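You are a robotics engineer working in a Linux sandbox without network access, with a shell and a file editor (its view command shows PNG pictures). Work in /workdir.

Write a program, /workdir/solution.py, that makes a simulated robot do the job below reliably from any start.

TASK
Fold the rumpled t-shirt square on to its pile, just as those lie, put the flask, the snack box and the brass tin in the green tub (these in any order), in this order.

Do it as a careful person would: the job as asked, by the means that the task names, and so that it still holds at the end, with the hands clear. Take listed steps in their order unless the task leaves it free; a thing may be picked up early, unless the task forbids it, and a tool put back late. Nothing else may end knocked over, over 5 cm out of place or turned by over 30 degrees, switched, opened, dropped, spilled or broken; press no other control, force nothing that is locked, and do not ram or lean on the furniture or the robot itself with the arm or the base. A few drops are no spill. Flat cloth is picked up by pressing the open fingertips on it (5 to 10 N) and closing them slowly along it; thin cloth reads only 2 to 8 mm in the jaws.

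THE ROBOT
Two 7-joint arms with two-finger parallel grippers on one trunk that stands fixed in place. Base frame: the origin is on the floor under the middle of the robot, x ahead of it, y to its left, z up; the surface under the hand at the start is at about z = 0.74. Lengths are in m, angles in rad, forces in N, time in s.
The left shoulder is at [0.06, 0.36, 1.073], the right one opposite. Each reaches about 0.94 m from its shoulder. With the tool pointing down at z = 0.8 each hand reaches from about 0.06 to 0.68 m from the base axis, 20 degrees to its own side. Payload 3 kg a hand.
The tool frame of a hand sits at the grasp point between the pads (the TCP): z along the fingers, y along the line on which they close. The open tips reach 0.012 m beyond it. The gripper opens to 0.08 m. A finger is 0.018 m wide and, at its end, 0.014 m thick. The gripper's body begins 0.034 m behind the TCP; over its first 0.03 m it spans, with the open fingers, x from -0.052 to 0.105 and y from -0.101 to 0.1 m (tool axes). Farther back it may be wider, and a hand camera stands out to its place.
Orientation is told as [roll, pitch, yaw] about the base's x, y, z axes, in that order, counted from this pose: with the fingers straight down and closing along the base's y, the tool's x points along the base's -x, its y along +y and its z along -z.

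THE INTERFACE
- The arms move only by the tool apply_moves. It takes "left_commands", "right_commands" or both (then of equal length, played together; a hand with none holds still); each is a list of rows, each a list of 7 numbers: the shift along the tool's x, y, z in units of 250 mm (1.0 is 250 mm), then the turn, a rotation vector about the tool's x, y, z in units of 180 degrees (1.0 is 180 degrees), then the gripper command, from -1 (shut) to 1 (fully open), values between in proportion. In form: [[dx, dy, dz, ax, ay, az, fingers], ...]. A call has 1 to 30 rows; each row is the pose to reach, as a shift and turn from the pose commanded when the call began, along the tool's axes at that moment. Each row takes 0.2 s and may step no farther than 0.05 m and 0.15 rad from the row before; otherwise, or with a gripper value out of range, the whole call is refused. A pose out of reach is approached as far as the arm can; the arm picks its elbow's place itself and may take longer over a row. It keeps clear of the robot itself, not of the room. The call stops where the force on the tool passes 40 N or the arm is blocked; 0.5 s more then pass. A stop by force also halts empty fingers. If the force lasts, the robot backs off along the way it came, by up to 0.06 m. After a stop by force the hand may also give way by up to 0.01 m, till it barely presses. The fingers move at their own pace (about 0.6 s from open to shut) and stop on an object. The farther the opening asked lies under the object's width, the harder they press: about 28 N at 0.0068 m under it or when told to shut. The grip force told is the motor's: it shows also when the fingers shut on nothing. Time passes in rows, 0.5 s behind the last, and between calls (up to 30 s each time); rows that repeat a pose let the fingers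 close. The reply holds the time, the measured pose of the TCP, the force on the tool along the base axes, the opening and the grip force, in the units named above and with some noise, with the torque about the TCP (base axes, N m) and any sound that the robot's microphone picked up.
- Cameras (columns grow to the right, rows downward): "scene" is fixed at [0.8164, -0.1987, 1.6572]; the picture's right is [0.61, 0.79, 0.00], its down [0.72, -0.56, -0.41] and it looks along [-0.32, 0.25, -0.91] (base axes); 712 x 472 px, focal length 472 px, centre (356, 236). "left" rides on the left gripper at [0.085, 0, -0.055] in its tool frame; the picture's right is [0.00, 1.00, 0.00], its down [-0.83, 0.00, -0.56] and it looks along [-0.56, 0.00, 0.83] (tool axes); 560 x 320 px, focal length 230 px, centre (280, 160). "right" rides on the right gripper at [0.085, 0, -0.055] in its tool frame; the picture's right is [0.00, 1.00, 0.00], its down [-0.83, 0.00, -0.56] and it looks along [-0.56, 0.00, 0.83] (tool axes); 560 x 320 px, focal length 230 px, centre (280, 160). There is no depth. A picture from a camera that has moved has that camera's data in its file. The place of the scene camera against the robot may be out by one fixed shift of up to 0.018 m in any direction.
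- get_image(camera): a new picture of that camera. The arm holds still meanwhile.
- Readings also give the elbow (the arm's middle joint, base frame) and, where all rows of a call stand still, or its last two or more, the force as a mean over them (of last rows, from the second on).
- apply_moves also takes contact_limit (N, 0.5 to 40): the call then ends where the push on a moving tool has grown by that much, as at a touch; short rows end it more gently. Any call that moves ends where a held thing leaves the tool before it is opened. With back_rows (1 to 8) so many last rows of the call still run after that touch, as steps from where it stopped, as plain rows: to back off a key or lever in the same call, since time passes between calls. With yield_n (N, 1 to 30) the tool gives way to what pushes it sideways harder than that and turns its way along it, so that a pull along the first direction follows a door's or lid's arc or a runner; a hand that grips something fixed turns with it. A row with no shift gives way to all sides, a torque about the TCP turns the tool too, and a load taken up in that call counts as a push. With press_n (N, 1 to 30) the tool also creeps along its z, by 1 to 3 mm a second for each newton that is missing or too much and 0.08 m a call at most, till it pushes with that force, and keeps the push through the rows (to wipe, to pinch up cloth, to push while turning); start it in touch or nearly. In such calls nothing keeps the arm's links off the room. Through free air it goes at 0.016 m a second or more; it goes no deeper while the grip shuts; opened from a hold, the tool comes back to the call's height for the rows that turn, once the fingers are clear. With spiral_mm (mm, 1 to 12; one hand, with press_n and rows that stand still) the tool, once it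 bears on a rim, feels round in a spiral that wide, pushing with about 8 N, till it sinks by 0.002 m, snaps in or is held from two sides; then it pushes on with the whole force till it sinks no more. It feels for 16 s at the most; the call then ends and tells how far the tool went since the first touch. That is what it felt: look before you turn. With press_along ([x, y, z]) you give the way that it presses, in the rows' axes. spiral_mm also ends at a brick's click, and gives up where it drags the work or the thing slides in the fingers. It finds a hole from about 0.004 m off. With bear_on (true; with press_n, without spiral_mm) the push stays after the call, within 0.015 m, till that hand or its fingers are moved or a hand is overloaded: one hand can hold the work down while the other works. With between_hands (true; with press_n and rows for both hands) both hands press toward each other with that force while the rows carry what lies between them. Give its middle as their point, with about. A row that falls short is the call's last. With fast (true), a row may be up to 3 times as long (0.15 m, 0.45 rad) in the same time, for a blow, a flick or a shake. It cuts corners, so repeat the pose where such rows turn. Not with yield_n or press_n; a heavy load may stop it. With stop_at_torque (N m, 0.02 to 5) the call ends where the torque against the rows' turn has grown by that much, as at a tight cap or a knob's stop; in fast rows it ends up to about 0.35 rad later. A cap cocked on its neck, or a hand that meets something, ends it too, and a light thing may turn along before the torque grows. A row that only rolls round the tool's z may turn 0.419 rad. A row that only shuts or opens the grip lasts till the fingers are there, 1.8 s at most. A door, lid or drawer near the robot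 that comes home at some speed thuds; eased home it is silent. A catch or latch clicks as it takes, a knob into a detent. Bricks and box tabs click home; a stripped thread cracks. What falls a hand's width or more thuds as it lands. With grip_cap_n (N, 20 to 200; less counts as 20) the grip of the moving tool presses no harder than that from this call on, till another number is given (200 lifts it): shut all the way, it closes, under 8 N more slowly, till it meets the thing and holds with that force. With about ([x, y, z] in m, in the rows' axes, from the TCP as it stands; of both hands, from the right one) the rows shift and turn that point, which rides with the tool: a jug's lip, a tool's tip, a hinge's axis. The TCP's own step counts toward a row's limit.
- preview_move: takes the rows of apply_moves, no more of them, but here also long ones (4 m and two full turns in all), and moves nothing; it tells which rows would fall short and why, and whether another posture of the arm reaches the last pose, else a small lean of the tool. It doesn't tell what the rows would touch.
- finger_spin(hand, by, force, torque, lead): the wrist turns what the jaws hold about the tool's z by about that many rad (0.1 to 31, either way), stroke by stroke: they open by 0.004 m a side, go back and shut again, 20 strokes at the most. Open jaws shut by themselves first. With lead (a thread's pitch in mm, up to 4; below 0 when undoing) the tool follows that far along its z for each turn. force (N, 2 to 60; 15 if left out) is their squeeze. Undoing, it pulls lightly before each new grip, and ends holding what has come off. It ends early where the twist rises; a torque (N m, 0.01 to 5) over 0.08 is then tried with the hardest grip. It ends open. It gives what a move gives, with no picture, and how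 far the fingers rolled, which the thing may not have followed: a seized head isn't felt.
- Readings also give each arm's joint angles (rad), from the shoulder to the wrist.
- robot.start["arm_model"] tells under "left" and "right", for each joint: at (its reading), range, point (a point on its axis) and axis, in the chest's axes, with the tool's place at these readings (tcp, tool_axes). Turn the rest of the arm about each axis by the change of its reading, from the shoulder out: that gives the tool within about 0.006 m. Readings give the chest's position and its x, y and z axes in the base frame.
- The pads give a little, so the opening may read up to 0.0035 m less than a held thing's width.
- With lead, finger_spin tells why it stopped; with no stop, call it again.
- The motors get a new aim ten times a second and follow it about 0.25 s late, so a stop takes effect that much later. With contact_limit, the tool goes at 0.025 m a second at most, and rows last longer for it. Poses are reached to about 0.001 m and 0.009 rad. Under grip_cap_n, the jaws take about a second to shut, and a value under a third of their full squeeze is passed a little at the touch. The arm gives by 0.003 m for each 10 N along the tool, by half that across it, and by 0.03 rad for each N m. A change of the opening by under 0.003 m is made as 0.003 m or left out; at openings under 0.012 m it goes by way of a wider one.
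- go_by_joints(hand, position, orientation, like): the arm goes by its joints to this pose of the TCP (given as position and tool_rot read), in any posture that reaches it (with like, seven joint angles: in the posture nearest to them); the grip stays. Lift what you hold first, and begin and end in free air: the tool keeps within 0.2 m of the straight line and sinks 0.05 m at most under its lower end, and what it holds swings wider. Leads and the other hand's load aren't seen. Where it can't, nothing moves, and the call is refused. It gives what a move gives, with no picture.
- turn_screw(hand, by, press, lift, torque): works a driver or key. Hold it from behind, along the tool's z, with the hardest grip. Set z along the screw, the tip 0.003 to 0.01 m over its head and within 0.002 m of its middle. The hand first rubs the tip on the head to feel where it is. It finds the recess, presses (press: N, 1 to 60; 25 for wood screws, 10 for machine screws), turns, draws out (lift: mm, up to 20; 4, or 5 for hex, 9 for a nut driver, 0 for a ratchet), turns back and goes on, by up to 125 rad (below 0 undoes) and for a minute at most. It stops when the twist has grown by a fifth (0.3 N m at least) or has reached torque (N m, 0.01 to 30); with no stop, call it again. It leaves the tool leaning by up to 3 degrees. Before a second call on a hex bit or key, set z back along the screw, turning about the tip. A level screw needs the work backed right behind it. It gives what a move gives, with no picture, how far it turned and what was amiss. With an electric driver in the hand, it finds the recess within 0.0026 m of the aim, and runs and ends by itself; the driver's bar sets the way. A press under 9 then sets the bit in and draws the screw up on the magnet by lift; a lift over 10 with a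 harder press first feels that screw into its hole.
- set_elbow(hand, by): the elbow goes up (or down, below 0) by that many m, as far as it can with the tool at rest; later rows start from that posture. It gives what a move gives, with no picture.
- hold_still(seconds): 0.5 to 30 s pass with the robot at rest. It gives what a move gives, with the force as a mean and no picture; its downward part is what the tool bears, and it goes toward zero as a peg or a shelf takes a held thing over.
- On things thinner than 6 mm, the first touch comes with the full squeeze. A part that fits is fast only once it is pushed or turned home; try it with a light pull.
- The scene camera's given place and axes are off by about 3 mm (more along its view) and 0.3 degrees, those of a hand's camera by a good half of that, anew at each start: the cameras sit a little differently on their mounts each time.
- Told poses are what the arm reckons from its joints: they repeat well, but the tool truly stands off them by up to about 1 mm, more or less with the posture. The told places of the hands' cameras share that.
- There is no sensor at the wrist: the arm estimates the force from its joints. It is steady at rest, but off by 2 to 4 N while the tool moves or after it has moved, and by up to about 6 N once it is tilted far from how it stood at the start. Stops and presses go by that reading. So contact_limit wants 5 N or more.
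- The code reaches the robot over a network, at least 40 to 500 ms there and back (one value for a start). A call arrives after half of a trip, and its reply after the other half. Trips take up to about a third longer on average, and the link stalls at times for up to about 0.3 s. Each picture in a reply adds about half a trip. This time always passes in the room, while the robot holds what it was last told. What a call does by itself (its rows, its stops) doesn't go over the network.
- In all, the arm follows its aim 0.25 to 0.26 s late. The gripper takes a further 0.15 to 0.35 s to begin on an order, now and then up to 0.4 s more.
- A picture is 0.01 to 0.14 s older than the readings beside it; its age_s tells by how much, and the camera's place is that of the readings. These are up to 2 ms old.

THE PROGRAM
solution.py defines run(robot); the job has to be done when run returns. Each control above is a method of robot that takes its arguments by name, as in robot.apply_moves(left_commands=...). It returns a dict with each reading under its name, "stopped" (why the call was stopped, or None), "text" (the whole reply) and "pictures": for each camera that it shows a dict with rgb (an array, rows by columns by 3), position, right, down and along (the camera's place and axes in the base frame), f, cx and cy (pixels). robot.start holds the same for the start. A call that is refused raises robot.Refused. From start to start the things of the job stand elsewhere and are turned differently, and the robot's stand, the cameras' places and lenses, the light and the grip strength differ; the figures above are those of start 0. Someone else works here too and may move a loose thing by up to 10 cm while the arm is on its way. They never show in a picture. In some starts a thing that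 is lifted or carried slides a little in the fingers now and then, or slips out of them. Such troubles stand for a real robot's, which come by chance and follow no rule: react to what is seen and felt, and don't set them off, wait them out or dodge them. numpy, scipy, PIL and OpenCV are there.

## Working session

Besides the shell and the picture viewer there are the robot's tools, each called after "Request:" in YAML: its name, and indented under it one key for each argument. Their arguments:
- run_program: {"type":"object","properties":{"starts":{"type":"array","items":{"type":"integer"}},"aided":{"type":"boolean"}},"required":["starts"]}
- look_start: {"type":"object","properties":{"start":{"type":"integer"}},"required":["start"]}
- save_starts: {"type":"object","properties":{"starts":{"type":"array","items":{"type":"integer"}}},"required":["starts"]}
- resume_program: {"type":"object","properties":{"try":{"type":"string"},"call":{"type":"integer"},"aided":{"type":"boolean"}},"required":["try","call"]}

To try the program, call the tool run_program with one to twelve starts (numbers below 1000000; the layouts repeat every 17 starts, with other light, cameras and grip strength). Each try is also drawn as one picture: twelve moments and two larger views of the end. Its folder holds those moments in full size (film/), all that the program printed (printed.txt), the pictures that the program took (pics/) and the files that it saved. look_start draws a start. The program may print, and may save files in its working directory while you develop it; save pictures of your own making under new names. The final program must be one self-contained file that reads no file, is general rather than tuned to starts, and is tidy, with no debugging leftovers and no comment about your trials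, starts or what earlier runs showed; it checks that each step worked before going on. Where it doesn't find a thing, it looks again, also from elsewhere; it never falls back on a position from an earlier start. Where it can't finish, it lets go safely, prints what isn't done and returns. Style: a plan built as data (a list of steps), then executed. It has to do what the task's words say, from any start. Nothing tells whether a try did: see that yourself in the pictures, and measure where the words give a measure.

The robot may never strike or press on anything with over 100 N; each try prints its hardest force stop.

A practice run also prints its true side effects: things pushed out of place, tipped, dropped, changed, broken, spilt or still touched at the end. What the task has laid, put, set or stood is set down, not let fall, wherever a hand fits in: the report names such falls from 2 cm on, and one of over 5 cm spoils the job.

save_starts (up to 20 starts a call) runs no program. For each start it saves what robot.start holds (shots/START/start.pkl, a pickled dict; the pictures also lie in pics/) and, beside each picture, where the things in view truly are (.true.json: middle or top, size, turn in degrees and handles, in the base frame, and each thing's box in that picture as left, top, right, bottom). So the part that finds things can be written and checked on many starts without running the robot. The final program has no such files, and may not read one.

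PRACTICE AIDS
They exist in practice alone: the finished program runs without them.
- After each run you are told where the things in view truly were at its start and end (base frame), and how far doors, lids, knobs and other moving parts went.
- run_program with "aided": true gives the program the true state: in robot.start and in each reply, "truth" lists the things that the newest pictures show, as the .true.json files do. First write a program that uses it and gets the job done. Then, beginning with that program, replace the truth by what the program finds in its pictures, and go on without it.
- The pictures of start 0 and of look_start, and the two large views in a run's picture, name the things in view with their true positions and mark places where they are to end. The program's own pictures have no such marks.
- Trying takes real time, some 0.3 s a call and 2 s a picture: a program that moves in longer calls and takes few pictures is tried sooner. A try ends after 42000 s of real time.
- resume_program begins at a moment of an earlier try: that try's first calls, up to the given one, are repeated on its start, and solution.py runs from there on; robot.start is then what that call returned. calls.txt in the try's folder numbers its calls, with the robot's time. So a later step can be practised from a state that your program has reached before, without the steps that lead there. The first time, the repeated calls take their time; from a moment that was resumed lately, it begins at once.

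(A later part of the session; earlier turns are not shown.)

```bash
cd /workdir; ls; wc -l src/*; cat build.sh; ls dev; ls runs | tail -30
```

```text
__pycache__
build.sh
dev
pics
runs
shots
solution.py
src
start0
view
  443 src/1_arms.py
  163 src/2_sight.py
  206 src/3_shirt.py
  382 src/4_things.py
  413 src/5_cloth.py
   54 src/6_plan.py
 1661 total
#!/bin/bash
# build.sh final | build.sh exp.py
cd /workdir; rm -rf /tmp/var; mkdir -p /tmp/var; chmod 777 /tmp/var
cat src/[0-9]*.py > dev/sol.py
if [ "$1" = final ]; then cp dev/sol.py solution.py; else cat dev/sol.py dev/hook.py "$1" > solution.py; fi
python3 -m py_compile solution.py
both.sh
cat.py
data.py
e_end.py
e_full.py
e_gap.py
e_heap.py
e_push.py
e_res.py
e_res_tail.py
e_survey.py
ed.py
fake.py
fits.py
fitview.py
fv.py
hems.py
hook.py
k_all.py
k_cloth.py
k_cloth_v.py
k_end.py
k_push.py
k_things.py
k_v.py
k_z.py
kin.py
lay.py
lg.sh
looks.py
mk.sh
old
ortho.py
pv.py
r_fold.py
r_land.py
rp.py
seam.py
sheet.py
sol.py
st.py
top.py
tr.py
xlib.py
019_start106
019_start108
019_start110
019_start112
019_start114
019_start115
019_start116
019_start117
019_start118
020_start119
020_start122
020_start124
020_start126
020_start128
020_start130
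021_start124
022_start126
023_start124
024_start136
024_start137
024_start138
024_start140
024_start142
024_start144
024_start145
024_start146
024_start148
024_start149
024_start151
024_start152
```

```bash
cd /workdir; cat src/1_arms.py
```

```text
"""Fold a rumpled t-shirt on to its pile, then put a flask, a snack box and a tin in a tub."""
import itertools
from collections import namedtuple
from functools import partial

import cv2
import numpy as np
from scipy import ndimage
from scipy.spatial.transform import Rotation

TABLE = 0.74
HANDS = ("left", "right")
SIDE = {"left": 1, "right": -1}
QUARTER = np.pi / 2
WIDE_OPEN = 0.08


class Trouble(Exception):
    """A step did not work out."""


def unit(angle):
    return np.array([np.cos(angle), np.sin(angle)])


def bearing(vector):
    return np.arctan2(vector[1], vector[0])


def wrap(angle, period=2 * np.pi):
    return (angle + period / 2) % period - period / 2


def length(vectors):
    return np.linalg.norm(vectors, axis=-1)


def spun(vectors, angle):
    return np.asarray(vectors) @ np.array([unit(angle), unit(angle + QUARTER)])


class Box(namedtuple("Box", "centre heading sides")):
    """A rectangle on the table. Its first side runs along the heading."""

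    def gap(self, xy):
        """Distance of points from the rectangle, below zero inside it."""
        over = np.abs(spun(xy - self.centre, -self.heading)) - np.asarray(self.sides) / 2
        return length(np.maximum(over, 0)) + np.minimum(over.max(axis=-1), 0)

    def rim(self, margin=0.0):
        """The corners and the middles of the sides, in order."""
        ring = np.array([[1, 1], [0, 1], [-1, 1], [-1, 0], [-1, -1], [0, -1], [1, -1], [1, 0]])
        return self.centre + spun(ring * (np.asarray(self.sides) / 2 + margin), self.heading)


# ---------------------------------------------------------------------------------------------
# Poses and kinematics. A "way" is [x, y, z, yaw, tilt x, tilt y, opening]: the tool points down,
# is turned by yaw and is then tipped so that the fingers point along the tilt vector.
# ---------------------------------------------------------------------------------------------

FINGERS_DOWN = np.diag([-1.0, 1.0, -1.0])
CAMERA_ON_TOOL = np.array([0.085, 0.0, -0.055])
HAND_CORNERS = np.array([[x, y, -0.034] for x in (-0.035, 0.035) for y in (-0.101, 0.101)]
                        + [[-0.052, 0, -0.034], [0.105, 0.02, -0.034], [0.105, -0.02, -0.034]])
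HAND_BALLS = np.array([[0, y, -0.074, 0.04] for y in (-0.068, -0.034, 0, 0.034, 0.068)]
                      + [[0, y, -0.003, 0.015] for y in (-0.042, 0.042)]
                      + [[0.085, 0, -0.055, 0.028], [0, 0, -0.125, 0.05], [0, 0, -0.18, 0.052],
                         [0, 0, -0.24, 0.052], [0.06, 0, -0.13, 0.03]])
# share of the way from the elbow to the wrist, offset along the wrist's axis, radius
ARM_BALLS = np.array([[0, 0, 0.07], [0.25, 0, 0.06], [0.45, 0.02, 0.055], [0.65, 0.07, 0.035],
                      [0.82, 0.08, 0.04], [1, 0.075, 0.055], [1, 0, 0.05]])
BALL_RADII = np.r_[HAND_BALLS[:, 3], ARM_BALLS[:, 2], 0.075]


def way(xy, z, yaw=0.0, tilt=(0.0, 0.0), opening=WIDE_OPEN):
    return np.array([xy[0], xy[1], z, yaw, tilt[0], tilt[1], opening], float)


def axes_of(ways):
    """The tool's axes, as the columns of a matrix, for each way."""
    flat = np.reshape(ways, (-1, 7))
    zero = np.zeros(len(flat))
    tilt = Rotation.from_rotvec(np.c_[flat[:, 5], -flat[:, 4], zero])
    yaw = Rotation.from_rotvec(np.c_[zero, zero, flat[:, 3]])
    return ((tilt * yaw).as_matrix() @ FINGERS_DOWN).reshape(np.shape(ways)[:-1] + (3, 3))


def way_of(position, axes, like):
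    """The way of a measured pose, with the opening of `like` and the yaw nearest to its yaw."""
    fingers = axes[:, 2]
    tilt = fingers[:2] * np.arccos(np.clip(-fingers[2], -1, 1)) / max(length(fingers[:2]), 1e-9)
    level = Rotation.from_rotvec([-tilt[1], tilt[0], 0]).as_matrix() @ axes
    yaw = like[3] + wrap(bearing(-level[:2, 0]) - like[3])
    return way(position, position[2], yaw, tilt, like[6])


def tips_at(xy, height, yaw, tilt, opening):
    """Ways that have the fingertips over xy, their lowest corner that high over the table."""
    poses = np.zeros(np.shape(height) + (7,))
    poses[..., :2], poses[..., 2], poses[..., 3], poses[..., 4:6] = xy, TABLE + height, yaw, tilt
    poses[..., 6] = opening
    axes = axes_of(poses)
    poses[..., :3] -= 0.012 * axes[..., 2]
    poses[..., 2] += np.abs(axes[..., 2, :2]) @ [0.009, opening / 2 + 0.014]
    return poses


def subdivided(paths, step, turn):
    """Paths of equally many ways, filled in alike so that no step is too long. First ways go."""
    filled = {hand: [] for hand in paths}
    for k in range(1, next(iter(paths.values())).shape[-2]):
        gaps = {hand: path[..., k, :] - path[..., k - 1, :] for hand, path in paths.items()}
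        need = max(max(length(gap[..., :3]).max() / step, length(gap[..., 3:6]).max() / turn)
                   for gap in gaps.values())
        count = max(1, int(np.ceil(need - 1e-6)))
        for hand, path in paths.items():
            for i in range(count):
                point = path[..., k, :] - gaps[hand] * (count - 1 - i) / count
                point[..., 6] = path[..., k, 6]
                filled[hand].append(point)
    return {hand: np.stack(points, axis=-2) for hand, points in filled.items()}


def least_gap(first, second):
    """How near two arms come to each other, given the tracks of their balls."""
    squares = ((first ** 2).sum(axis=2)[:, :, None] + (second ** 2).sum(axis=2)[:, None]
               - 2 * first @ second.transpose(0, 2, 1))
    return (np.sqrt(np.abs(squares.min(axis=0))) - BALL_RADII - BALL_RADII[:, None]).min()


class Arm:
    """Kinematics of one arm, for many postures at once."""

    def __init__(self, model, chest):
        self.rest = np.array(model["at"])
        self.low, self.high = np.array(model["range"]).T
        self.points = np.array(model["point"]) + chest
        self.axes = np.array(model["axis"])
        self.tcp = np.array(model["tcp"]) + chest
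        self.tool = np.array(model["tool_axes"]).T
        self.shoulder = self.points[0]

    def forward(self, joints):
        """Joint points, joint axes, TCP and tool axes."""
        count = len(joints)
        spins = Rotation.from_rotvec(((joints - self.rest)[..., None] * self.axes).reshape(-1, 3))
        spins = spins.as_matrix().reshape(count, 7, 3, 3)
        turn, shift = np.tile(np.eye(3), (count, 1, 1)), np.zeros((count, 3))
        points, axes = np.empty((2, count, 7, 3))
        for k in range(7):
            points[:, k] = turn @ self.points[k] + shift
            axes[:, k] = turn @ self.axes[k]
            turn = turn @ spins[:, k]
            shift = points[:, k] - turn @ self.points[k]
        return points, axes, turn @ self.tcp + shift, turn @ self.tool

    def follow(self, joints, ways, rounds=2):
        """The postures that the least joint motion leads to, and what they miss the ways by."""
        goal = axes_of(ways)
        for done in range(rounds + 1):
            points, axes, tcp, tool = self.forward(joints)
            twist = Rotation.from_matrix(goal @ tool.transpose(0, 2, 1)).as_rotvec()
            error = np.c_[ways[:, :3] - tcp, 0.3 * twist]
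            if done == rounds:
                return joints, length(error)
            columns = np.concatenate([np.cross(axes, tcp[:, None] - points), 0.3 * axes], axis=2)
            square = columns.transpose(0, 2, 1) @ columns + 2e-5 * np.eye(6)
            change = (columns @ np.linalg.solve(square, error[..., None]))[..., 0]
            change /= np.maximum(1, np.abs(change).max(axis=1, keepdims=True) / 0.5)
            joints = np.clip(joints + change, self.low, self.high)

    def posture(self, ways, swivel):
        """Postures at the ways with the elbow up, and swung aside by `swivel`."""
        azimuth = np.arctan2(ways[:, 1] - self.shoulder[1], ways[:, 0] - self.shoulder[0])
        sense = np.sign(self.axes[0, 2])
        joints = np.tile([0.0, 0.15, 0.0, 2.05, 0.0, 0.95, 0.0], (len(ways), 1))
        joints[:, 0], joints[:, 2] = sense * azimuth - swivel, swivel
        joints[:, 6] = np.clip(sense * (azimuth - ways[:, 3]), self.low[6], self.high[6])
        return self.follow(joints, ways, rounds=8)[0]

    def balls(self, joints):
        """Centres of the balls that stand for the arm, and the hand's lowest corners."""
        points, axes, tcp, tool = self.forward(joints)
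        elbow, wrist = points[:, 3:4], points[:, 5:6]
        inward = -np.sign(self.shoulder[1]) * axes[:, 5:6]
        forearm = elbow + ARM_BALLS[:, :1] * (wrist - elbow) + ARM_BALLS[:, 1:2] * inward
        hand = tcp[:, None] + HAND_BALLS[:, :3] @ tool.transpose(0, 2, 1)
        corners = tcp[:, None] + HAND_CORNERS @ tool.transpose(0, 2, 1)
        return np.concatenate([hand, forearm, (self.shoulder + elbow) / 2], axis=1), corners

    def rehearse(self, joints, paths, obstacles, wall):
        """For each path: a cost of strain and of nearness to the room, and the balls' track.

        Strain counts little once the hand has opened for the last time.
        """
        cost, track = np.zeros(len(joints)), []
        last_held = max(np.flatnonzero(paths[0, :, 6] == 0), default=paths.shape[1])
        for k in range(paths.shape[1]):
            before = joints
            joints, miss = self.follow(joints, paths[:, k])
            balls, corners = self.balls(joints)
            margin = np.minimum(joints - self.low, self.high - joints).min(axis=1)
            strain = (np.maximum(0, miss - 0.001) / 0.0005 + np.maximum(0, 0.25 - margin) / 0.03
                      + np.maximum(0, 0.95 - joints[:, 3]) / 0.05
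                      + np.maximum(0, np.abs(joints - before).max(axis=1) - 0.45) / 0.1)
            room = np.min([corners[..., 2].min(axis=1) - TABLE,
                           (balls[:, 8:, 2] - BALL_RADII[8:]).min(axis=1) - TABLE,
                           wall - (balls[..., 0] + BALL_RADII).max(axis=1)], axis=0)
            for box, top in obstacles:
                for points, radii in ((balls, BALL_RADII), (corners, 0.0)):
                    aside = np.maximum(box.gap(points[..., :2]), 0)
                    gap = np.hypot(aside, np.maximum(points[..., 2] - top, 0)) - radii
                    room = np.minimum(room, gap.min(axis=1))
            weight = 0.15 if k > last_held + 3 else 1.0
            cost = np.maximum(cost, weight * strain + np.maximum(0, 0.008 - room) / 0.0008)
            track.append(balls)
        return cost, np.stack(track, axis=1)

    def reach_tilt(self, ways):
        """The tilt to add, away from the shoulder or toward it, that keeps the wrist in range."""
        flat = ways.reshape(-1, 7)
        out = flat[:, :2] - self.shoulder[:2]
        span = length(out)[:, None]
        out = out / span
        extra = np.linspace(-0.6, 1.2, 91)
        lean = (flat[:, 4:6] * out).sum(axis=1)[:, None] + extra
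        ahead = span - 0.207 * np.sin(lean) - 0.088 * np.cos(lean)
        above = flat[:, 2:3] - self.shoulder[2] + 0.207 * np.cos(lean) - 0.088 * np.sin(lean)
        excess = np.maximum(0, np.hypot(ahead, above) - 0.685) + np.maximum(0, 0.27 - ahead)
        best = extra[np.argmin(100 * excess + np.abs(extra), axis=1)]
        return (best[:, None] * out).reshape(ways.shape[:-1] + (2,))


# ---------------------------------------------------------------------------------------------
# The robot: moves that are rehearsed on the model first, and pictures.
# ---------------------------------------------------------------------------------------------

HOME = {"left": np.array([0.50, 0.34, 1.03]), "right": np.array([0.50, -0.34, 1.03])}
SWIVELS = (0.0, -0.7, 0.7)
SWINGS = (0.0, 0.75)
TOO_COSTLY = 10.0
VIEWING_RINGS = ((0.25, 0.95), (0.33, 0.8), (0.41, 0.69), (0.48, 0.58))

Option = namedtuple("Option", "legs cost")
# postures: a working arm's joints at its home; for an idle arm, how far it is swung out
Choice = namedtuple("Choice", "legs postures cost")


def usable_yaws(hand, yaw, period):
    """The yaws, alike but for whole periods, that the hand's wrist can take at its home."""
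    yaws = yaw + period * np.arange(-24, 25)
    return yaws[(-SIDE[hand] * yaws > -1.9) & (-SIDE[hand] * yaws < 3.65)]


class Rig:
    """Moves the hands along ways. Between jobs each hand waits at its home."""

    def __init__(self, robot):
        self.robot = robot
        self.reading = robot.start
        chest = np.array(robot.start["chest position"])
        self.arms = {hand: Arm(robot.start["arm_model"][hand], chest) for hand in HANDS}
        self.aim = {hand: way((0, 0), 0, opening=self.width(hand)) for hand in HANDS}
        self.swung = dict.fromkeys(HANDS, 0.0)
        self.obstacles = {}
        self.wall = np.inf
        for hand in HANDS:
            self.aim[hand] = self.measured(hand)

    def width(self, hand):
        return self.reading[hand + "_width"]

    def force(self, hand):
        return np.array(self.reading[hand + "_wrist_force"])

    def joints(self, hand):
        return np.array(self.reading[hand + "_joint angles"])

    def measured(self, hand):
        axes = Rotation.from_euler("xyz", self.reading[hand + "_tool_rot"]).as_matrix() @ FINGERS_DOWN
        return way_of(np.array(self.reading[hand + "_position"]), axes, self.aim[hand])

    def picture(self, camera):
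        return self.robot.get_image(camera=camera)["pictures"][camera]

    def move(self, paths, step=0.045, **options):
        """Play the hands' ways together. Tells whether the moves ran to their end."""
        paths = {hand: np.vstack([self.aim[hand], path]) for hand, path in paths.items()}
        rows = subdivided(paths, step, 0.135)
        for first in range(0, len(next(iter(rows.values()))), 30):
            parts = {hand: ways[first:first + 30] for hand, ways in rows.items()}
            commands = {hand + "_commands": self.commands(hand, ways) for hand, ways in parts.items()}
            self.reading = self.robot.apply_moves(**commands, **options)
            ended = bool(self.reading["stopped"])
            for hand, ways in parts.items():
                self.aim[hand] = ways[-1].copy()
                miss = self.measured(hand) - ways[-1]
                ended |= bool(length(miss[:3]) > 0.012 or length(miss[3:6]) > 0.1)
            if ended:
                for hand in parts:
                    self.aim[hand] = self.measured(hand)
                return False
        return True

    def commands(self, hand, ways):
        axes = axes_of(self.aim[hand])
        shifts = (ways[:, :3] - self.aim[hand][:3]) @ axes / 0.25
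        turns = Rotation.from_matrix(axes.T @ axes_of(ways)).as_rotvec() / np.pi
        return np.c_[shifts, turns, np.clip(ways[:, 6] / 0.04 - 1, -1, 1)].tolist()

    def changed(self, hand, shift=(0, 0, 0), opening=None):
        """The hand's present way, shifted or with another opening."""
        pose = self.aim[hand].copy()
        pose[:3] += shift
        pose[6] = pose[6] if opening is None else opening
        return pose

    def raised(self, hand, pose):
        """Ways that lead from a pose up and over to the hand's home."""
        up, home = pose.copy(), pose.copy()
        out = pose[..., :2] - self.arms[hand].shoulder[:2]
        up[..., :2] += out * np.maximum(0, 0.38 / length(out) - 1)[..., None]
        up[..., 2] = np.maximum(pose[..., 2], HOME[hand][2] - 0.06)
        up[..., 4:6] += self.arms[hand].reach_tilt(up)
        home[..., :3], home[..., 4:6] = HOME[hand], 0
        return np.stack([up, home], axis=-2)

    def waiting(self, hand, swing=0.0):
        """The hand's way at its home, or swung outward from there about the shoulder."""
        shoulder, swing = self.arms[hand].shoulder[:2], swing * SIDE[hand]
        return way(shoulder + spun(HOME[hand][:2] - shoulder, swing), HOME[hand][2],
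                   self.aim[hand][3] + swing - self.swung[hand] * SIDE[hand], opening=self.aim[hand][6])

    def swing_out(self, hand, swing):
        if swing != self.swung[hand]:
            self.move({hand: [self.waiting(hand, part) for part in np.linspace(self.swung[hand], swing, 4)[1:]]})
            self.swung[hand] = swing

    def go_home(self, hands=HANDS):
        away = [hand for hand in hands
                if not self.swung[hand] and length(self.aim[hand][:3] - HOME[hand]) > 0.01]
        if away and not self.move({hand: self.raised(hand, self.aim[hand]) for hand in away}):
            for hand in away:
                apart = self.aim[hand][:3] - self.aim[HANDS[hand == "left"]][:3]
                self.move({hand: [self.changed(hand, 0.06 * apart / length(apart))]})
            for hand in away:
                if not self.move({hand: self.raised(hand, self.aim[hand])}):
                    home = way(HOME[hand], HOME[hand][2])
                    self.take_posture(hand, home, self.arms[hand].posture(home[None], 0)[0])

    def ranked(self, hand, options, ways, obstacles):
        """The hand's best options, each as cost, legs, first posture and the track of its balls."""
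        arm = self.arms[hand]
        index, swivel = (grid.ravel() for grid in np.meshgrid(np.arange(len(options)), SWIVELS))
        joints = arm.posture(ways[index, 0], swivel)
        cost, track = arm.rehearse(joints, ways[index, 1:], obstacles, self.wall)
        cost += np.array([option.cost for option in options])[index] + 0.3 * np.abs(swivel)
        order = np.argsort(cost)[:max(1, np.count_nonzero(cost < TOO_COSTLY))]
        return [(cost[k], options[index[k]].legs, joints[k], track[k].astype(np.float32)) for k in order]

    def choose(self, options, ignore=()):
        """Of each hand's options, the legs and first posture that strain least and keep clear."""
        obstacles = [shape for name, shape in self.obstacles.items() if name not in ignore]
        paths = {}
        for hand, listed in options.items():
            ways = np.array([np.vstack(option.legs) for option in listed])
            way_in = self.raised(hand, ways[:, 0])[:, [1, 1, 0]]
            paths[hand] = np.concatenate([way_in, ways, self.raised(hand, ways[:, -1])], axis=1)
        ranks = {hand: self.ranked(hand, options[hand], ways, obstacles)
                 for hand, ways in subdivided(paths, 0.06, 0.3).items()}
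        for hand in set(HANDS) - set(options):
            arm = self.arms[hand]
            ranks[hand] = [(0.3 * abs(swing - self.swung[hand]), None, swing,
                            arm.balls(arm.posture(self.waiting(hand, swing)[None], 0))[0]) for swing in SWINGS]
        least, best = np.inf, None
        for left, right in itertools.product(ranks["left"], ranks["right"]):
            if left[0] + right[0] < least:
                gap = least_gap(left[3], right[3])
                cost = left[0] + right[0] + max(0, (0.055 - gap) / 0.006, (0.04 - gap) / 0.001)
                if cost < least:
                    least, best = cost, dict(zip(HANDS, (left, right)))
        return Choice({hand: best[hand][1] for hand in options}, {hand: best[hand][2] for hand in HANDS}, least)

    def begin(self, choice):
        """Bring both hands home, an idle one out of the way, and start on the choice."""
        if choice.cost > TOO_COSTLY:
            raise Trouble("no safe way for the arms")
        self.go_home()
        for hand in HANDS:
            self.swing_out(hand, 0.0 if hand in choice.legs else choice.postures[hand])
        self.enter(choice)

    def enter(self, choice):
        """Take up the chosen postures at home, and go to the first way of the first leg."""
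        paths = {}
        for hand, legs in choice.legs.items():
            up, home = self.raised(hand, legs[0][0])
            self.take_posture(hand, home, choice.postures[hand])
            paths[hand] = [up, legs[0][0]]
        if not self.move(paths):
            raise Trouble("an arm was stopped on its way")

    def take_posture(self, hand, home, joints):
        if np.abs(joints - self.joints(hand))[:6].max() < 0.15:
            self.move({hand: [np.r_[home[:6], self.aim[hand][6]]]})
            return
        try:
            self.reading = self.robot.go_by_joints(hand=hand, position=home[:3].tolist(),
                                                   orientation=[0.0, 0.0, float(wrap(home[3]))],
                                                   like=joints.tolist())
        except self.robot.Refused as refusal:
            raise Trouble(f"the {hand} arm could not take up its posture") from refusal
        self.aim[hand] = np.r_[home[:6], self.aim[hand][6]]
        if length(self.measured(hand)[:3] - home[:3]) > 0.012:
            self.aim[hand] = self.measured(hand)
            raise Trouble(f"the {hand} arm was stopped on its way")

    def play(self, choice, leg, **options):
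        return self.move({hand: legs[leg] for hand, legs in choice.legs.items()}, **options)

    def look_down(self, spots, height, hands=HANDS, period=np.pi):
        """Pictures of the spots from above, by the hand that gets there best."""
        choices = []
        for hand in hands:
            out = np.array(spots) - self.arms[hand].shoulder[:2]
            span = length(out)[:, None]
            options = []
            for yaw, ring in itertools.product(usable_yaws(hand, 0.0, period), VIEWING_RINGS):
                aside = out / span * (span - np.clip(span, *ring))
                ways = np.array([way(xy - shift, TABLE + height, yaw, shift / height - 0.43 * unit(yaw))
                                 for xy, shift in zip(spots, aside)])
                ways[:, :3] -= axes_of(ways) @ CAMERA_ON_TOOL
                options.append(Option([pose[None] for pose in ways],
                                      abs(yaw - self.aim[hand][3]) / 4 + 6 * length(aside).max() / height))
            choices.append(self.choose({hand: options}))
        choice = min(choices, key=lambda option: option.cost)
        hand, = choice.legs
        self.begin(choice)
        pictures = [self.picture(hand)]
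        for leg in range(1, len(spots)):
            self.play(choice, leg)
            pictures.append(self.picture(hand))
        return pictures
```

```bash
cd /workdir; cat src/2_sight.py
```

```text
# ---------------------------------------------------------------------------------------------
# Finding the table and the rigid things.
# ---------------------------------------------------------------------------------------------

COLOURS = {"yellow": (27, 60, 0.48), "green": (95, 160, 0.3), "red": (-12, 21, 0.52),
           "blue": (211, 240, 0.47), "table": (172, 228, 0.1)}
ROWS_ABOVE_FINGERS = 210
TABLE_DEPTH = 0.72

# patch: length and width of the coloured top; coloured: how far down the colour reaches
Kind = namedtuple("Kind", "colour patch coloured sides height")
KINDS = {"tub": Kind("green", (0.20, 0.17), 0.05, (0.20, 0.17), 0.05),
         "flask": Kind("blue", (0.034, 0.034), 0.02, (0.05, 0.05), 0.135),
         "snack box": Kind("red", (0.088, 0.053), 0.0, (0.088, 0.053), 0.036),
         "brass tin": Kind("yellow", (0.048, 0.047), 0.04, (0.054, 0.054), 0.044),
         "pile": Kind("yellow", (0.216, 0.178), 0.03, (0.229, 0.189), 0.042)}


def colour_mask(picture, colour):
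    low, high, saturation = COLOURS[colour]
    smooth = cv2.GaussianBlur(np.ascontiguousarray(picture["rgb"]), (0, 0), 0.7)
    hsv = cv2.cvtColor(smooth, cv2.COLOR_RGB2HSV_FULL)
    hue = (hsv[..., 0] * (360 / 256) - low) % 360
    return (hue <= high - low) & (hsv[..., 1] > 255 * saturation) & (hsv[..., 2] > 14)


def on_plane(picture, pixels, z):
    """Where the pixels' rays meet a level plane."""
    across = (pixels[:, :1] + 0.5 - picture["cx"]) / picture["f"]
    below = (pixels[:, 1:] + 0.5 - picture["cy"]) / picture["f"]
    rays = across * picture["right"] + below * picture["down"] + np.array(picture["along"])
    eye = np.array(picture["position"])
    return eye[:2] + rays[:, :2] * (z - eye[2]) / np.minimum(rays[:, 2:], -1e-3)


def in_picture(picture, xy, z):
    """Column and row at which the points show."""
    rays = np.concatenate([xy, np.full(xy.shape[:-1] + (1,), z)], axis=-1) - picture["position"]
    scale = picture["f"] / np.maximum(rays @ picture["along"], 1e-3)
    return (picture["cx"] - 0.5 + scale * (rays @ picture["right"]),
            picture["cy"] - 0.5 + scale * (rays @ picture["down"]))


def whole_blobs(picture, colour, rows=ROWS_ABOVE_FINGERS):
    """Outlines of the patches of a colour that the picture's edges do not cut."""
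    mask = colour_mask(picture, colour)[:rows].astype(np.uint8)
    mask = cv2.morphologyEx(mask, cv2.MORPH_OPEN, np.ones((3, 3), np.uint8))
    mask = cv2.morphologyEx(mask, cv2.MORPH_CLOSE, np.ones((3, 3), np.uint8))
    outlines = cv2.findContours(mask, cv2.RETR_EXTERNAL, cv2.CHAIN_APPROX_NONE)[0]
    return [outline[:, 0] for outline in outlines if len(outline) > 16 and outline.min() > 0
            and (outline[:, 0].max(axis=0) < np.array(mask.shape[::-1]) - 1).all()]


def top_face(picture, outline, top, depth):
    """The least rectangle round the top of an upright thing whose outline includes its sides."""
    eye = np.array(picture["position"])
    angles = np.arange(720) * np.pi / 360
    reach = ((on_plane(picture, outline, top) - eye[:2]) @ unit(angles)).max(axis=0)
    reach = np.where(reach > 0, reach, reach * (1 + depth / (eye[2] - top))).reshape(4, -1)
    sides = reach[:2] + reach[2:]
    k = np.argmin(sides.prod(axis=0))
    shift = (reach[:2, k] - reach[2:, k]) / 2
    centre = eye[:2] + shift[0] * unit(angles[k]) + shift[1] * unit(angles[k] + QUARTER)
    heading = angles[k] + QUARTER * (sides[1, k] > sides[0, k])
    return Box(centre, wrap(heading, np.pi), np.sort(sides[:, k])[::-1])


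def find_thing(pictures, name, floor=TABLE, rows=ROWS_ABOVE_FINGERS):
    """The best match for a rigid thing in the pictures, or None."""
    kind, matches = KINDS[name], []
    top = floor + kind.height
    for picture in pictures:
        eye = np.array(picture["position"])
        for outline in whole_blobs(picture, kind.colour, rows):
            box = top_face(picture, outline, top, kind.coloured)
            error = np.abs(box.sides / kind.patch - 1).max()
            slant = length(box.centre - eye[:2]) / (eye[2] - top)
            bare_pile = name == "pile" and floor == TABLE
            if bare_pile:
                area = cv2.contourArea(on_plane(picture, outline, top).astype(np.float32))
                error += 3 * max(0, 0.92 - area / box.sides.prod())
            if error < (0.2 if bare_pile else 0.45) and slant < 1.5:
                matches.append((error + 0.3 * slant, len(matches), box._replace(sides=kind.sides)))
    return min(matches)[2] if matches else None


def find_fallen_flask(pictures):
    """The shoulder of a flask that lies on its side, headed toward its cap, or None."""
    z, matches = TABLE + 0.03, []
    headings = np.arange(120) * np.pi / 60
    strips = np.stack(np.meshgrid(np.linspace(-0.11, -0.04, 8), [-0.033, -0.018, 0.018, 0.033]), axis=-1)
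    for picture in pictures:
        warmth = np.log((picture["rgb"][..., 0] + 1.0) / (picture["rgb"][..., 2] + 1.0))
        for outline in whole_blobs(picture, "blue"):
            cap, sides, _ = cv2.minAreaRect(on_plane(picture, outline, z).astype(np.float32))
            slant = length(cap - np.array(picture["position"][:2])) / (picture["position"][2] - z)
            if min(sides) < 0.036 and 0.026 < max(sides) < 0.045 and slant < 0.7:
                u, v = in_picture(picture, cap + np.array([spun(strips, h) for h in headings]), z)
                shades = ndimage.map_coordinates(warmth, [v, u], order=1, mode="nearest").mean(axis=2)
                body = np.abs(shades[:, [1, 2]] - shades[:, [0, 3]]).min(axis=1)
                heading = headings[body.argmax()]
                if body.max() > 0.1:
                    matches.append((slant, len(matches), Box(cap - 0.02 * unit(heading), heading, (0.05, 0.05))))
    return min(matches)[2] if matches else None


class Map:
    """The table as seen from straight above, put together from pictures."""

    def __init__(self, pictures, low, high, cell, z=TABLE + 0.003):
        self.low, self.cell = np.array(low, float), cell
        self.shape = tuple(np.round((np.array(high) - low) / cell).astype(int))
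        self.points = self.low + cell * np.stack(np.indices(self.shape), axis=-1)
        self.seen = np.zeros(self.shape, bool)
        self.views = []
        nearest = np.full(self.shape, np.inf)
        for picture in pictures:
            u, v = in_picture(picture, self.points, z)
            distance = length(self.points - picture["position"][:2])
            better = (distance < nearest) & (v > 0) & (v < ROWS_ABOVE_FINGERS) \
                & (u > 0) & (u < picture["rgb"].shape[1] - 1)
            nearest[better] = distance[better]
            self.seen |= better
            self.views.append((picture, u.astype(np.float32), v.astype(np.float32), better))

    def layer(self, values_of):
        layer = np.zeros(self.shape, np.float32)
        for picture, u, v, where in self.views:
            layer[where] = cv2.remap(values_of(picture).astype(np.float32), u, v, cv2.INTER_LINEAR)[where]
        return layer

    def coloured(self, colour):
        return self.layer(lambda picture: colour_mask(picture, colour)) > 0.5

    def cells(self, xy):
        return (np.asarray(xy) - self.low) / self.cell

    def sample(self, layer, xy):
        return ndimage.map_coordinates(layer.astype(np.float32), self.cells(xy).T, order=1)

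    def filled(self, polygon):
        image = np.zeros(self.shape, np.uint8)
        if len(polygon) > 2:
            corners = np.round(16 * self.cells(polygon)[:, ::-1]).astype(np.int32)
            cv2.fillPoly(image, [corners], 1, shift=4)
        return image.view(bool)


def find_table(pictures):
    """The table's low and high corner, from its near, left and right edges."""
    plan = Map(pictures, (0.1, -1.3), (0.9, 0.8), 0.005, TABLE)
    labels, _ = ndimage.label(ndimage.binary_opening(plan.coloured("table"), iterations=3))
    top = (labels > 0) & (np.bincount(labels.ravel())[labels] * plan.cell ** 2 > 0.03)
    if not top.any():
        return None
    near = np.percentile(top.argmax(axis=0)[top.any(axis=0)], 30)
    rows = top[top.any(axis=1)]
    right = np.percentile(rows.argmax(axis=1), 30)
    left = top.shape[1] - 1 - np.percentile(rows[:, ::-1].argmax(axis=1), 30)
    low, high = plan.low + plan.cell * np.array([[near, right], [near, left]])
    return low, high + [TABLE_DEPTH, 0]
```

```bash
cd /workdir; cat src/3_shirt.py
```

```text
# ---------------------------------------------------------------------------------------------
# Seeing the shirt. Its pattern is given as (across, down) from the middle of the neck's edge.
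# ---------------------------------------------------------------------------------------------

def both_halves(half):
    return np.vstack([half, np.array(half)[::-1] * [-1, 1]])


HALF_WIDTH, LENGTH = 0.156, 0.41
CREASE = 0.203
SIDE_FOLD = 0.093
FLAT = both_halves([[0, 0], [0.048, -0.01], [HALF_WIDTH, 0.04], [HALF_WIDTH, LENGTH]])
DOUBLED = both_halves([[0, 0], [0.048, -0.01], [0.1, 0.012], [HALF_WIDTH, 0.012], [HALF_WIDTH, CREASE]])
ROOM_FOR_SLEEVES = both_halves([[0.13, 0.02], [0.27, 0.05], [0.22, 0.19]])
FRONT_SEAM = np.c_[0.058 * np.sin(np.linspace(-1.25, 1.25, 31)),
                   0.076 * np.cos(np.linspace(-1.25, 1.25, 31)) ** 0.9 - 0.022]
SEAM_CONTRAST = 0.025


class Lie(namedtuple("Lie", "neck heading")):
    """Where the pattern lies. The heading points from the neck to the hem."""

    def place(self, points):
        return self.neck + spun(points, self.heading - QUARTER)


def brightness(picture):
    rgb = picture["rgb"].astype(np.float32)
    return np.log(cv2.GaussianBlur(rgb[..., 0] + rgb[..., 1], (0, 0), 0.6) + 1)


def apart(rated, distance):
    """Of entries (cost, point, direction), the points and directions not near a cheaper one."""
    kept = []
    for _, point, direction in sorted(rated, key=lambda entry: entry[0]):
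        if all(length(point - other) > distance for other, _ in kept):
            kept.append((point, direction))
    return kept


class Sight:
    """What the cameras show of the shirt on the table."""

    def __init__(self, pictures, low, high, leave_out):
        plan = Map(pictures, low, high, 0.004)
        points = plan.points[self.largest(plan, leave_out)]
        if len(points):
            low, high = np.maximum(low, points.min(axis=0) - 0.1), np.minimum(high, points.max(axis=0) + 0.1)
        self.plan = Map(pictures, low, high, 0.002)
        self.cloth = self.largest(self.plan, leave_out)
        self.points = self.plan.points[self.cloth]
        self.area = len(self.points) * self.plan.cell ** 2
        self.whole = self.area > 0.012 and not (ndimage.binary_dilation(self.cloth) & ~self.plan.seen).any()

    @staticmethod
    def largest(plan, leave_out):
        cloth = plan.coloured("yellow")
        for polygon in leave_out:
            cloth &= ~plan.filled(polygon)
        cloth = np.pad(ndimage.binary_opening(cloth), 1, mode="edge")
        labels, count = ndimage.label(ndimage.binary_closing(cloth)[1:-1, 1:-1])
        if not count:
            return labels > 0
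        return ndimage.binary_fill_holes(labels == np.argmax(np.bincount(labels[labels > 0])))

    def outline(self):
        found = cv2.findContours(self.cloth.astype(np.uint8), cv2.RETR_EXTERNAL, cv2.CHAIN_APPROX_NONE)[0]
        return self.plan.low + self.plan.cell * max(found, key=len)[:, 0, ::-1]

    def extent(self):
        """The least rectangle round the cloth."""
        centre, sides, degrees = cv2.minAreaRect(self.outline().astype(np.float32))
        return Box(np.array(centre), np.radians(degrees), sides)

    def match(self, lie, body):
        """How well the cloth agrees with the body of the pattern, however the sleeves lie."""
        wanted = self.plan.filled(lie.place(body))
        stray = self.cloth & ~wanted & ~self.plan.filled(lie.place(ROOM_FOR_SLEEVES))
        cells = max(np.count_nonzero(wanted), 0.95 * cv2.contourArea(body.astype(np.float32)) / self.plan.cell ** 2)
        return np.count_nonzero(wanted & self.cloth) / (cells + np.count_nonzero(stray))

    def fit(self, body):
        """The lie in which the body matches the cloth best, and that match."""
        def lie_of(values):
            return Lie(values[:2] - body[:, 1].max() / 2 * unit(values[2]), values[2])

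        def rated(values):
            return self.match(lie_of(values), body), values

        steps = np.vstack([np.diag([1, 1, 5]), -np.diag([1, 1, 5])])
        fits = [rated(np.r_[self.points.mean(axis=0), heading]) for heading in np.arange(16) * np.pi / 8]
        for keep, size in ((8, 0.016), (6, 0.008), (4, 0.004), (2, 0.002), (1, 0.001)):
            fits = sorted(fits, key=lambda entry: -entry[0])[:keep]
            for k, _ in itertools.product(range(keep), range(5)):
                trials = [rated(fits[k][1] + size * step) for step in steps]
                fits[k] = max([fits[k]] + trials, key=lambda entry: entry[0])
        return lie_of(fits[0][1]), fits[0][0]

    def foothold(self, target, closing, across=0.016, strict=0.0):
        """The point nearest to the target at which both fingertips stand on the cloth.

        Shifts along the line on which the fingers close count `strict` times more.
        """
        corners = Box(np.zeros(2), closing, (0.044, across)).rim() / self.plan.cell
        kernel = cv2.fillPoly(np.zeros((41, 41), np.uint8), [np.int32(np.round(corners[:, ::-1] + 20))], 1)
        room = self.plan.points[cv2.erode(self.cloth.astype(np.uint8), kernel, borderValue=0) > 0]
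        if not len(room):
            raise Trouble("no cloth to pinch")
        return room[np.argmin(length(room - target) + strict * np.abs((room - target) @ unit(closing)))]

    def corner_at(self, point, radius):
        """The angle that the cloth fills round a point of its outline, and the way it points."""
        around = self.points[length(self.points - point) < radius]
        return 2 * len(around) * (self.plan.cell / radius) ** 2, bearing(point - around.mean(axis=0))

    def tips(self, bluntest=np.pi):
        """Corners that stick out of the outline, the sharpest first, with their directions."""
        hull = cv2.convexHull(self.outline().astype(np.float32))[:, 0].astype(float)
        corners = [(point, *self.corner_at(point, 0.07)) for point in hull]
        return apart([(angle, point, direction) for point, angle, direction in corners if angle < bluntest], 0.05)

    def seamed_outline(self):
        """The outline, the way into the cloth all along it, and how clearly a seam runs beside it."""
        outline = ndimage.gaussian_filter1d(self.outline(), 3, axis=0, mode="wrap")
        inward = spun(np.roll(outline, -4, axis=0) - np.roll(outline, 4, axis=0), QUARTER)
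        inward /= np.maximum(length(inward), 1e-9)[:, None]
        inward *= np.sign(self.plan.sample(self.cloth, outline + 0.008 * inward).mean() - 0.5)
        shade = self.plan.layer(brightness)
        shades = np.array([self.plan.sample(shade, outline + depth * inward) for depth in np.arange(2, 24) / 1000])
        shades = ndimage.uniform_filter1d(shades, 13, axis=1, mode="wrap")
        return outline, inward, (np.minimum(shades[:-8], shades[8:]) - shades[4:-4]).max(axis=0)

    def cuffs(self):
        """Middles and directions of the edges that stick out and have a seam, the likeliest first."""
        outline, inward, seam = self.seamed_outline()
        inward = ndimage.uniform_filter1d(inward, 15, axis=0, mode="wrap")
        seam = np.clip(seam, 0, 4 * SEAM_CONTRAST) * length(inward) ** 6
        seam = ndimage.gaussian_filter1d(seam, 7, mode="wrap")
        peaks = (seam > SEAM_CONTRAST / 2) & (seam == ndimage.maximum_filter1d(seam, 21, mode="wrap"))
        hem, centre = self.hem(), self.points.mean(axis=0)
        if hem is not None:
            peaks &= Box(hem.mean(axis=0), bearing(hem[0] - hem[1]), (2 * HALF_WIDTH, 0)).gap(outline) > 0.05
        return apart([(-seam[k] * length(outline[k] - centre) ** 2, outline[k], bearing(-inward[k]))
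                      for k in np.flatnonzero(peaks) if 1.1 < self.corner_at(outline[k], 0.09)[0] < 2.6], 0.07)

    def hem(self):
        """The corners at the ends of the long straight edge that has a seam, or None."""
        outline, _, seam = self.seamed_outline()
        seam = seam > SEAM_CONTRAST
        best, corners = 0.45, None
        for first, last in itertools.permutations([np.argmin(length(outline - tip)) for tip, _ in self.tips(2.5)], 2):
            stretch = np.arange(first, last + len(outline) * (last < first)) % len(outline)
            chord = outline[last] - outline[first]
            bulge = np.abs((outline[stretch] - outline[first]) @ unit(bearing(chord) + QUARTER)).max(initial=0)
            score = seam[stretch].sum() / max(1, len(stretch)) - 5 * abs(length(chord) - 1.96 * HALF_WIDTH) - 5 * bulge
            if score > best:
                best, corners = score, outline[[first, last]]
        return corners


def find_collar(picture, lie, z, search=0.027):
    """Look for the deep seam of the collar's front: its contrast, and the neck's place by it."""
    shade = np.where(colour_mask(picture, "yellow"), brightness(picture), np.nan)
    normals = spun(np.gradient(FRONT_SEAM, axis=0), QUARTER)
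    normals *= 0.004 / length(normals)[:, None]
    offsets = np.arange(-search, search + 1e-6, 0.0015)
    necks = lie.neck + np.array(list(itertools.product(offsets, offsets)))
    best = (0.0, lie.neck)
    for turn, stretch in itertools.product(np.linspace(-0.3, 0.3, 5), (0.8, 0.87, 0.94, 1.0)):
        lines = np.stack([FRONT_SEAM, FRONT_SEAM + normals, FRONT_SEAM - normals]) * [stretch, 1]
        u, v = in_picture(picture, Lie(necks[:, None, None], lie.heading + turn).place(lines), z)
        values = ndimage.map_coordinates(shade, [v, u], order=1, cval=np.nan)
        contrast = np.nan_to_num(np.minimum(values[:, 1], values[:, 2]) - values[:, 0], nan=-0.03)
        score = np.clip(contrast, -0.03, 0.08).mean(axis=1)
        if score.max() > best[0]:
            best = (score.max(), necks[score.argmax()])
    return best


def hanging_sleeve(pictures, top):
    """The sharpest of the lowest tips of cloth that hangs from a point, from three outlines.

    Also tells on which side another tip hangs close by: 1 for left, -1 for right, else 0.
    """
    masks = [ndimage.binary_opening(colour_mask(picture, "yellow")) for picture in pictures]
    grid = 0.003 * (np.stack(np.indices((101, 101)), axis=-1) - 50)
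    xy = top[:2] + spun(grid, bearing(pictures[1]["along"]))
    underside = np.full(xy.shape[:2], top[2])
    for z in top[2] - np.arange(0.2, 0.56, 0.002):
        inside = np.ones(underside.shape, bool)
        for picture, mask in zip(pictures, masks):
            u, v = in_picture(picture, xy[inside], z)
            inside[inside] = ndimage.map_coordinates(mask, [v, u], order=0)
        underside[inside] = z
    profile = underside.min(axis=0)
    tips = np.flatnonzero((profile == ndimage.minimum_filter1d(profile, 7))
                          & (profile < min(profile.min() + 0.04, top[2])))
    if not len(tips):
        return None, 0
    k = max(tips, key=lambda k: np.minimum(profile[max(0, k - 10):k + 11] - profile[k], 0.04).mean())
    tip = (underside < profile[k] + 0.005) & (np.abs(np.arange(len(profile)) - k) < 4)
    aside = grid[0, :, 1] - grid[tip][:, 1].mean()
    crowded = np.abs(aside[profile < profile[k] + 0.03]).max() < 0.045
    return np.r_[xy[tip].mean(axis=0), profile[k]], crowded * np.sign(aside[profile < profile[k] + 0.019].mean())
```

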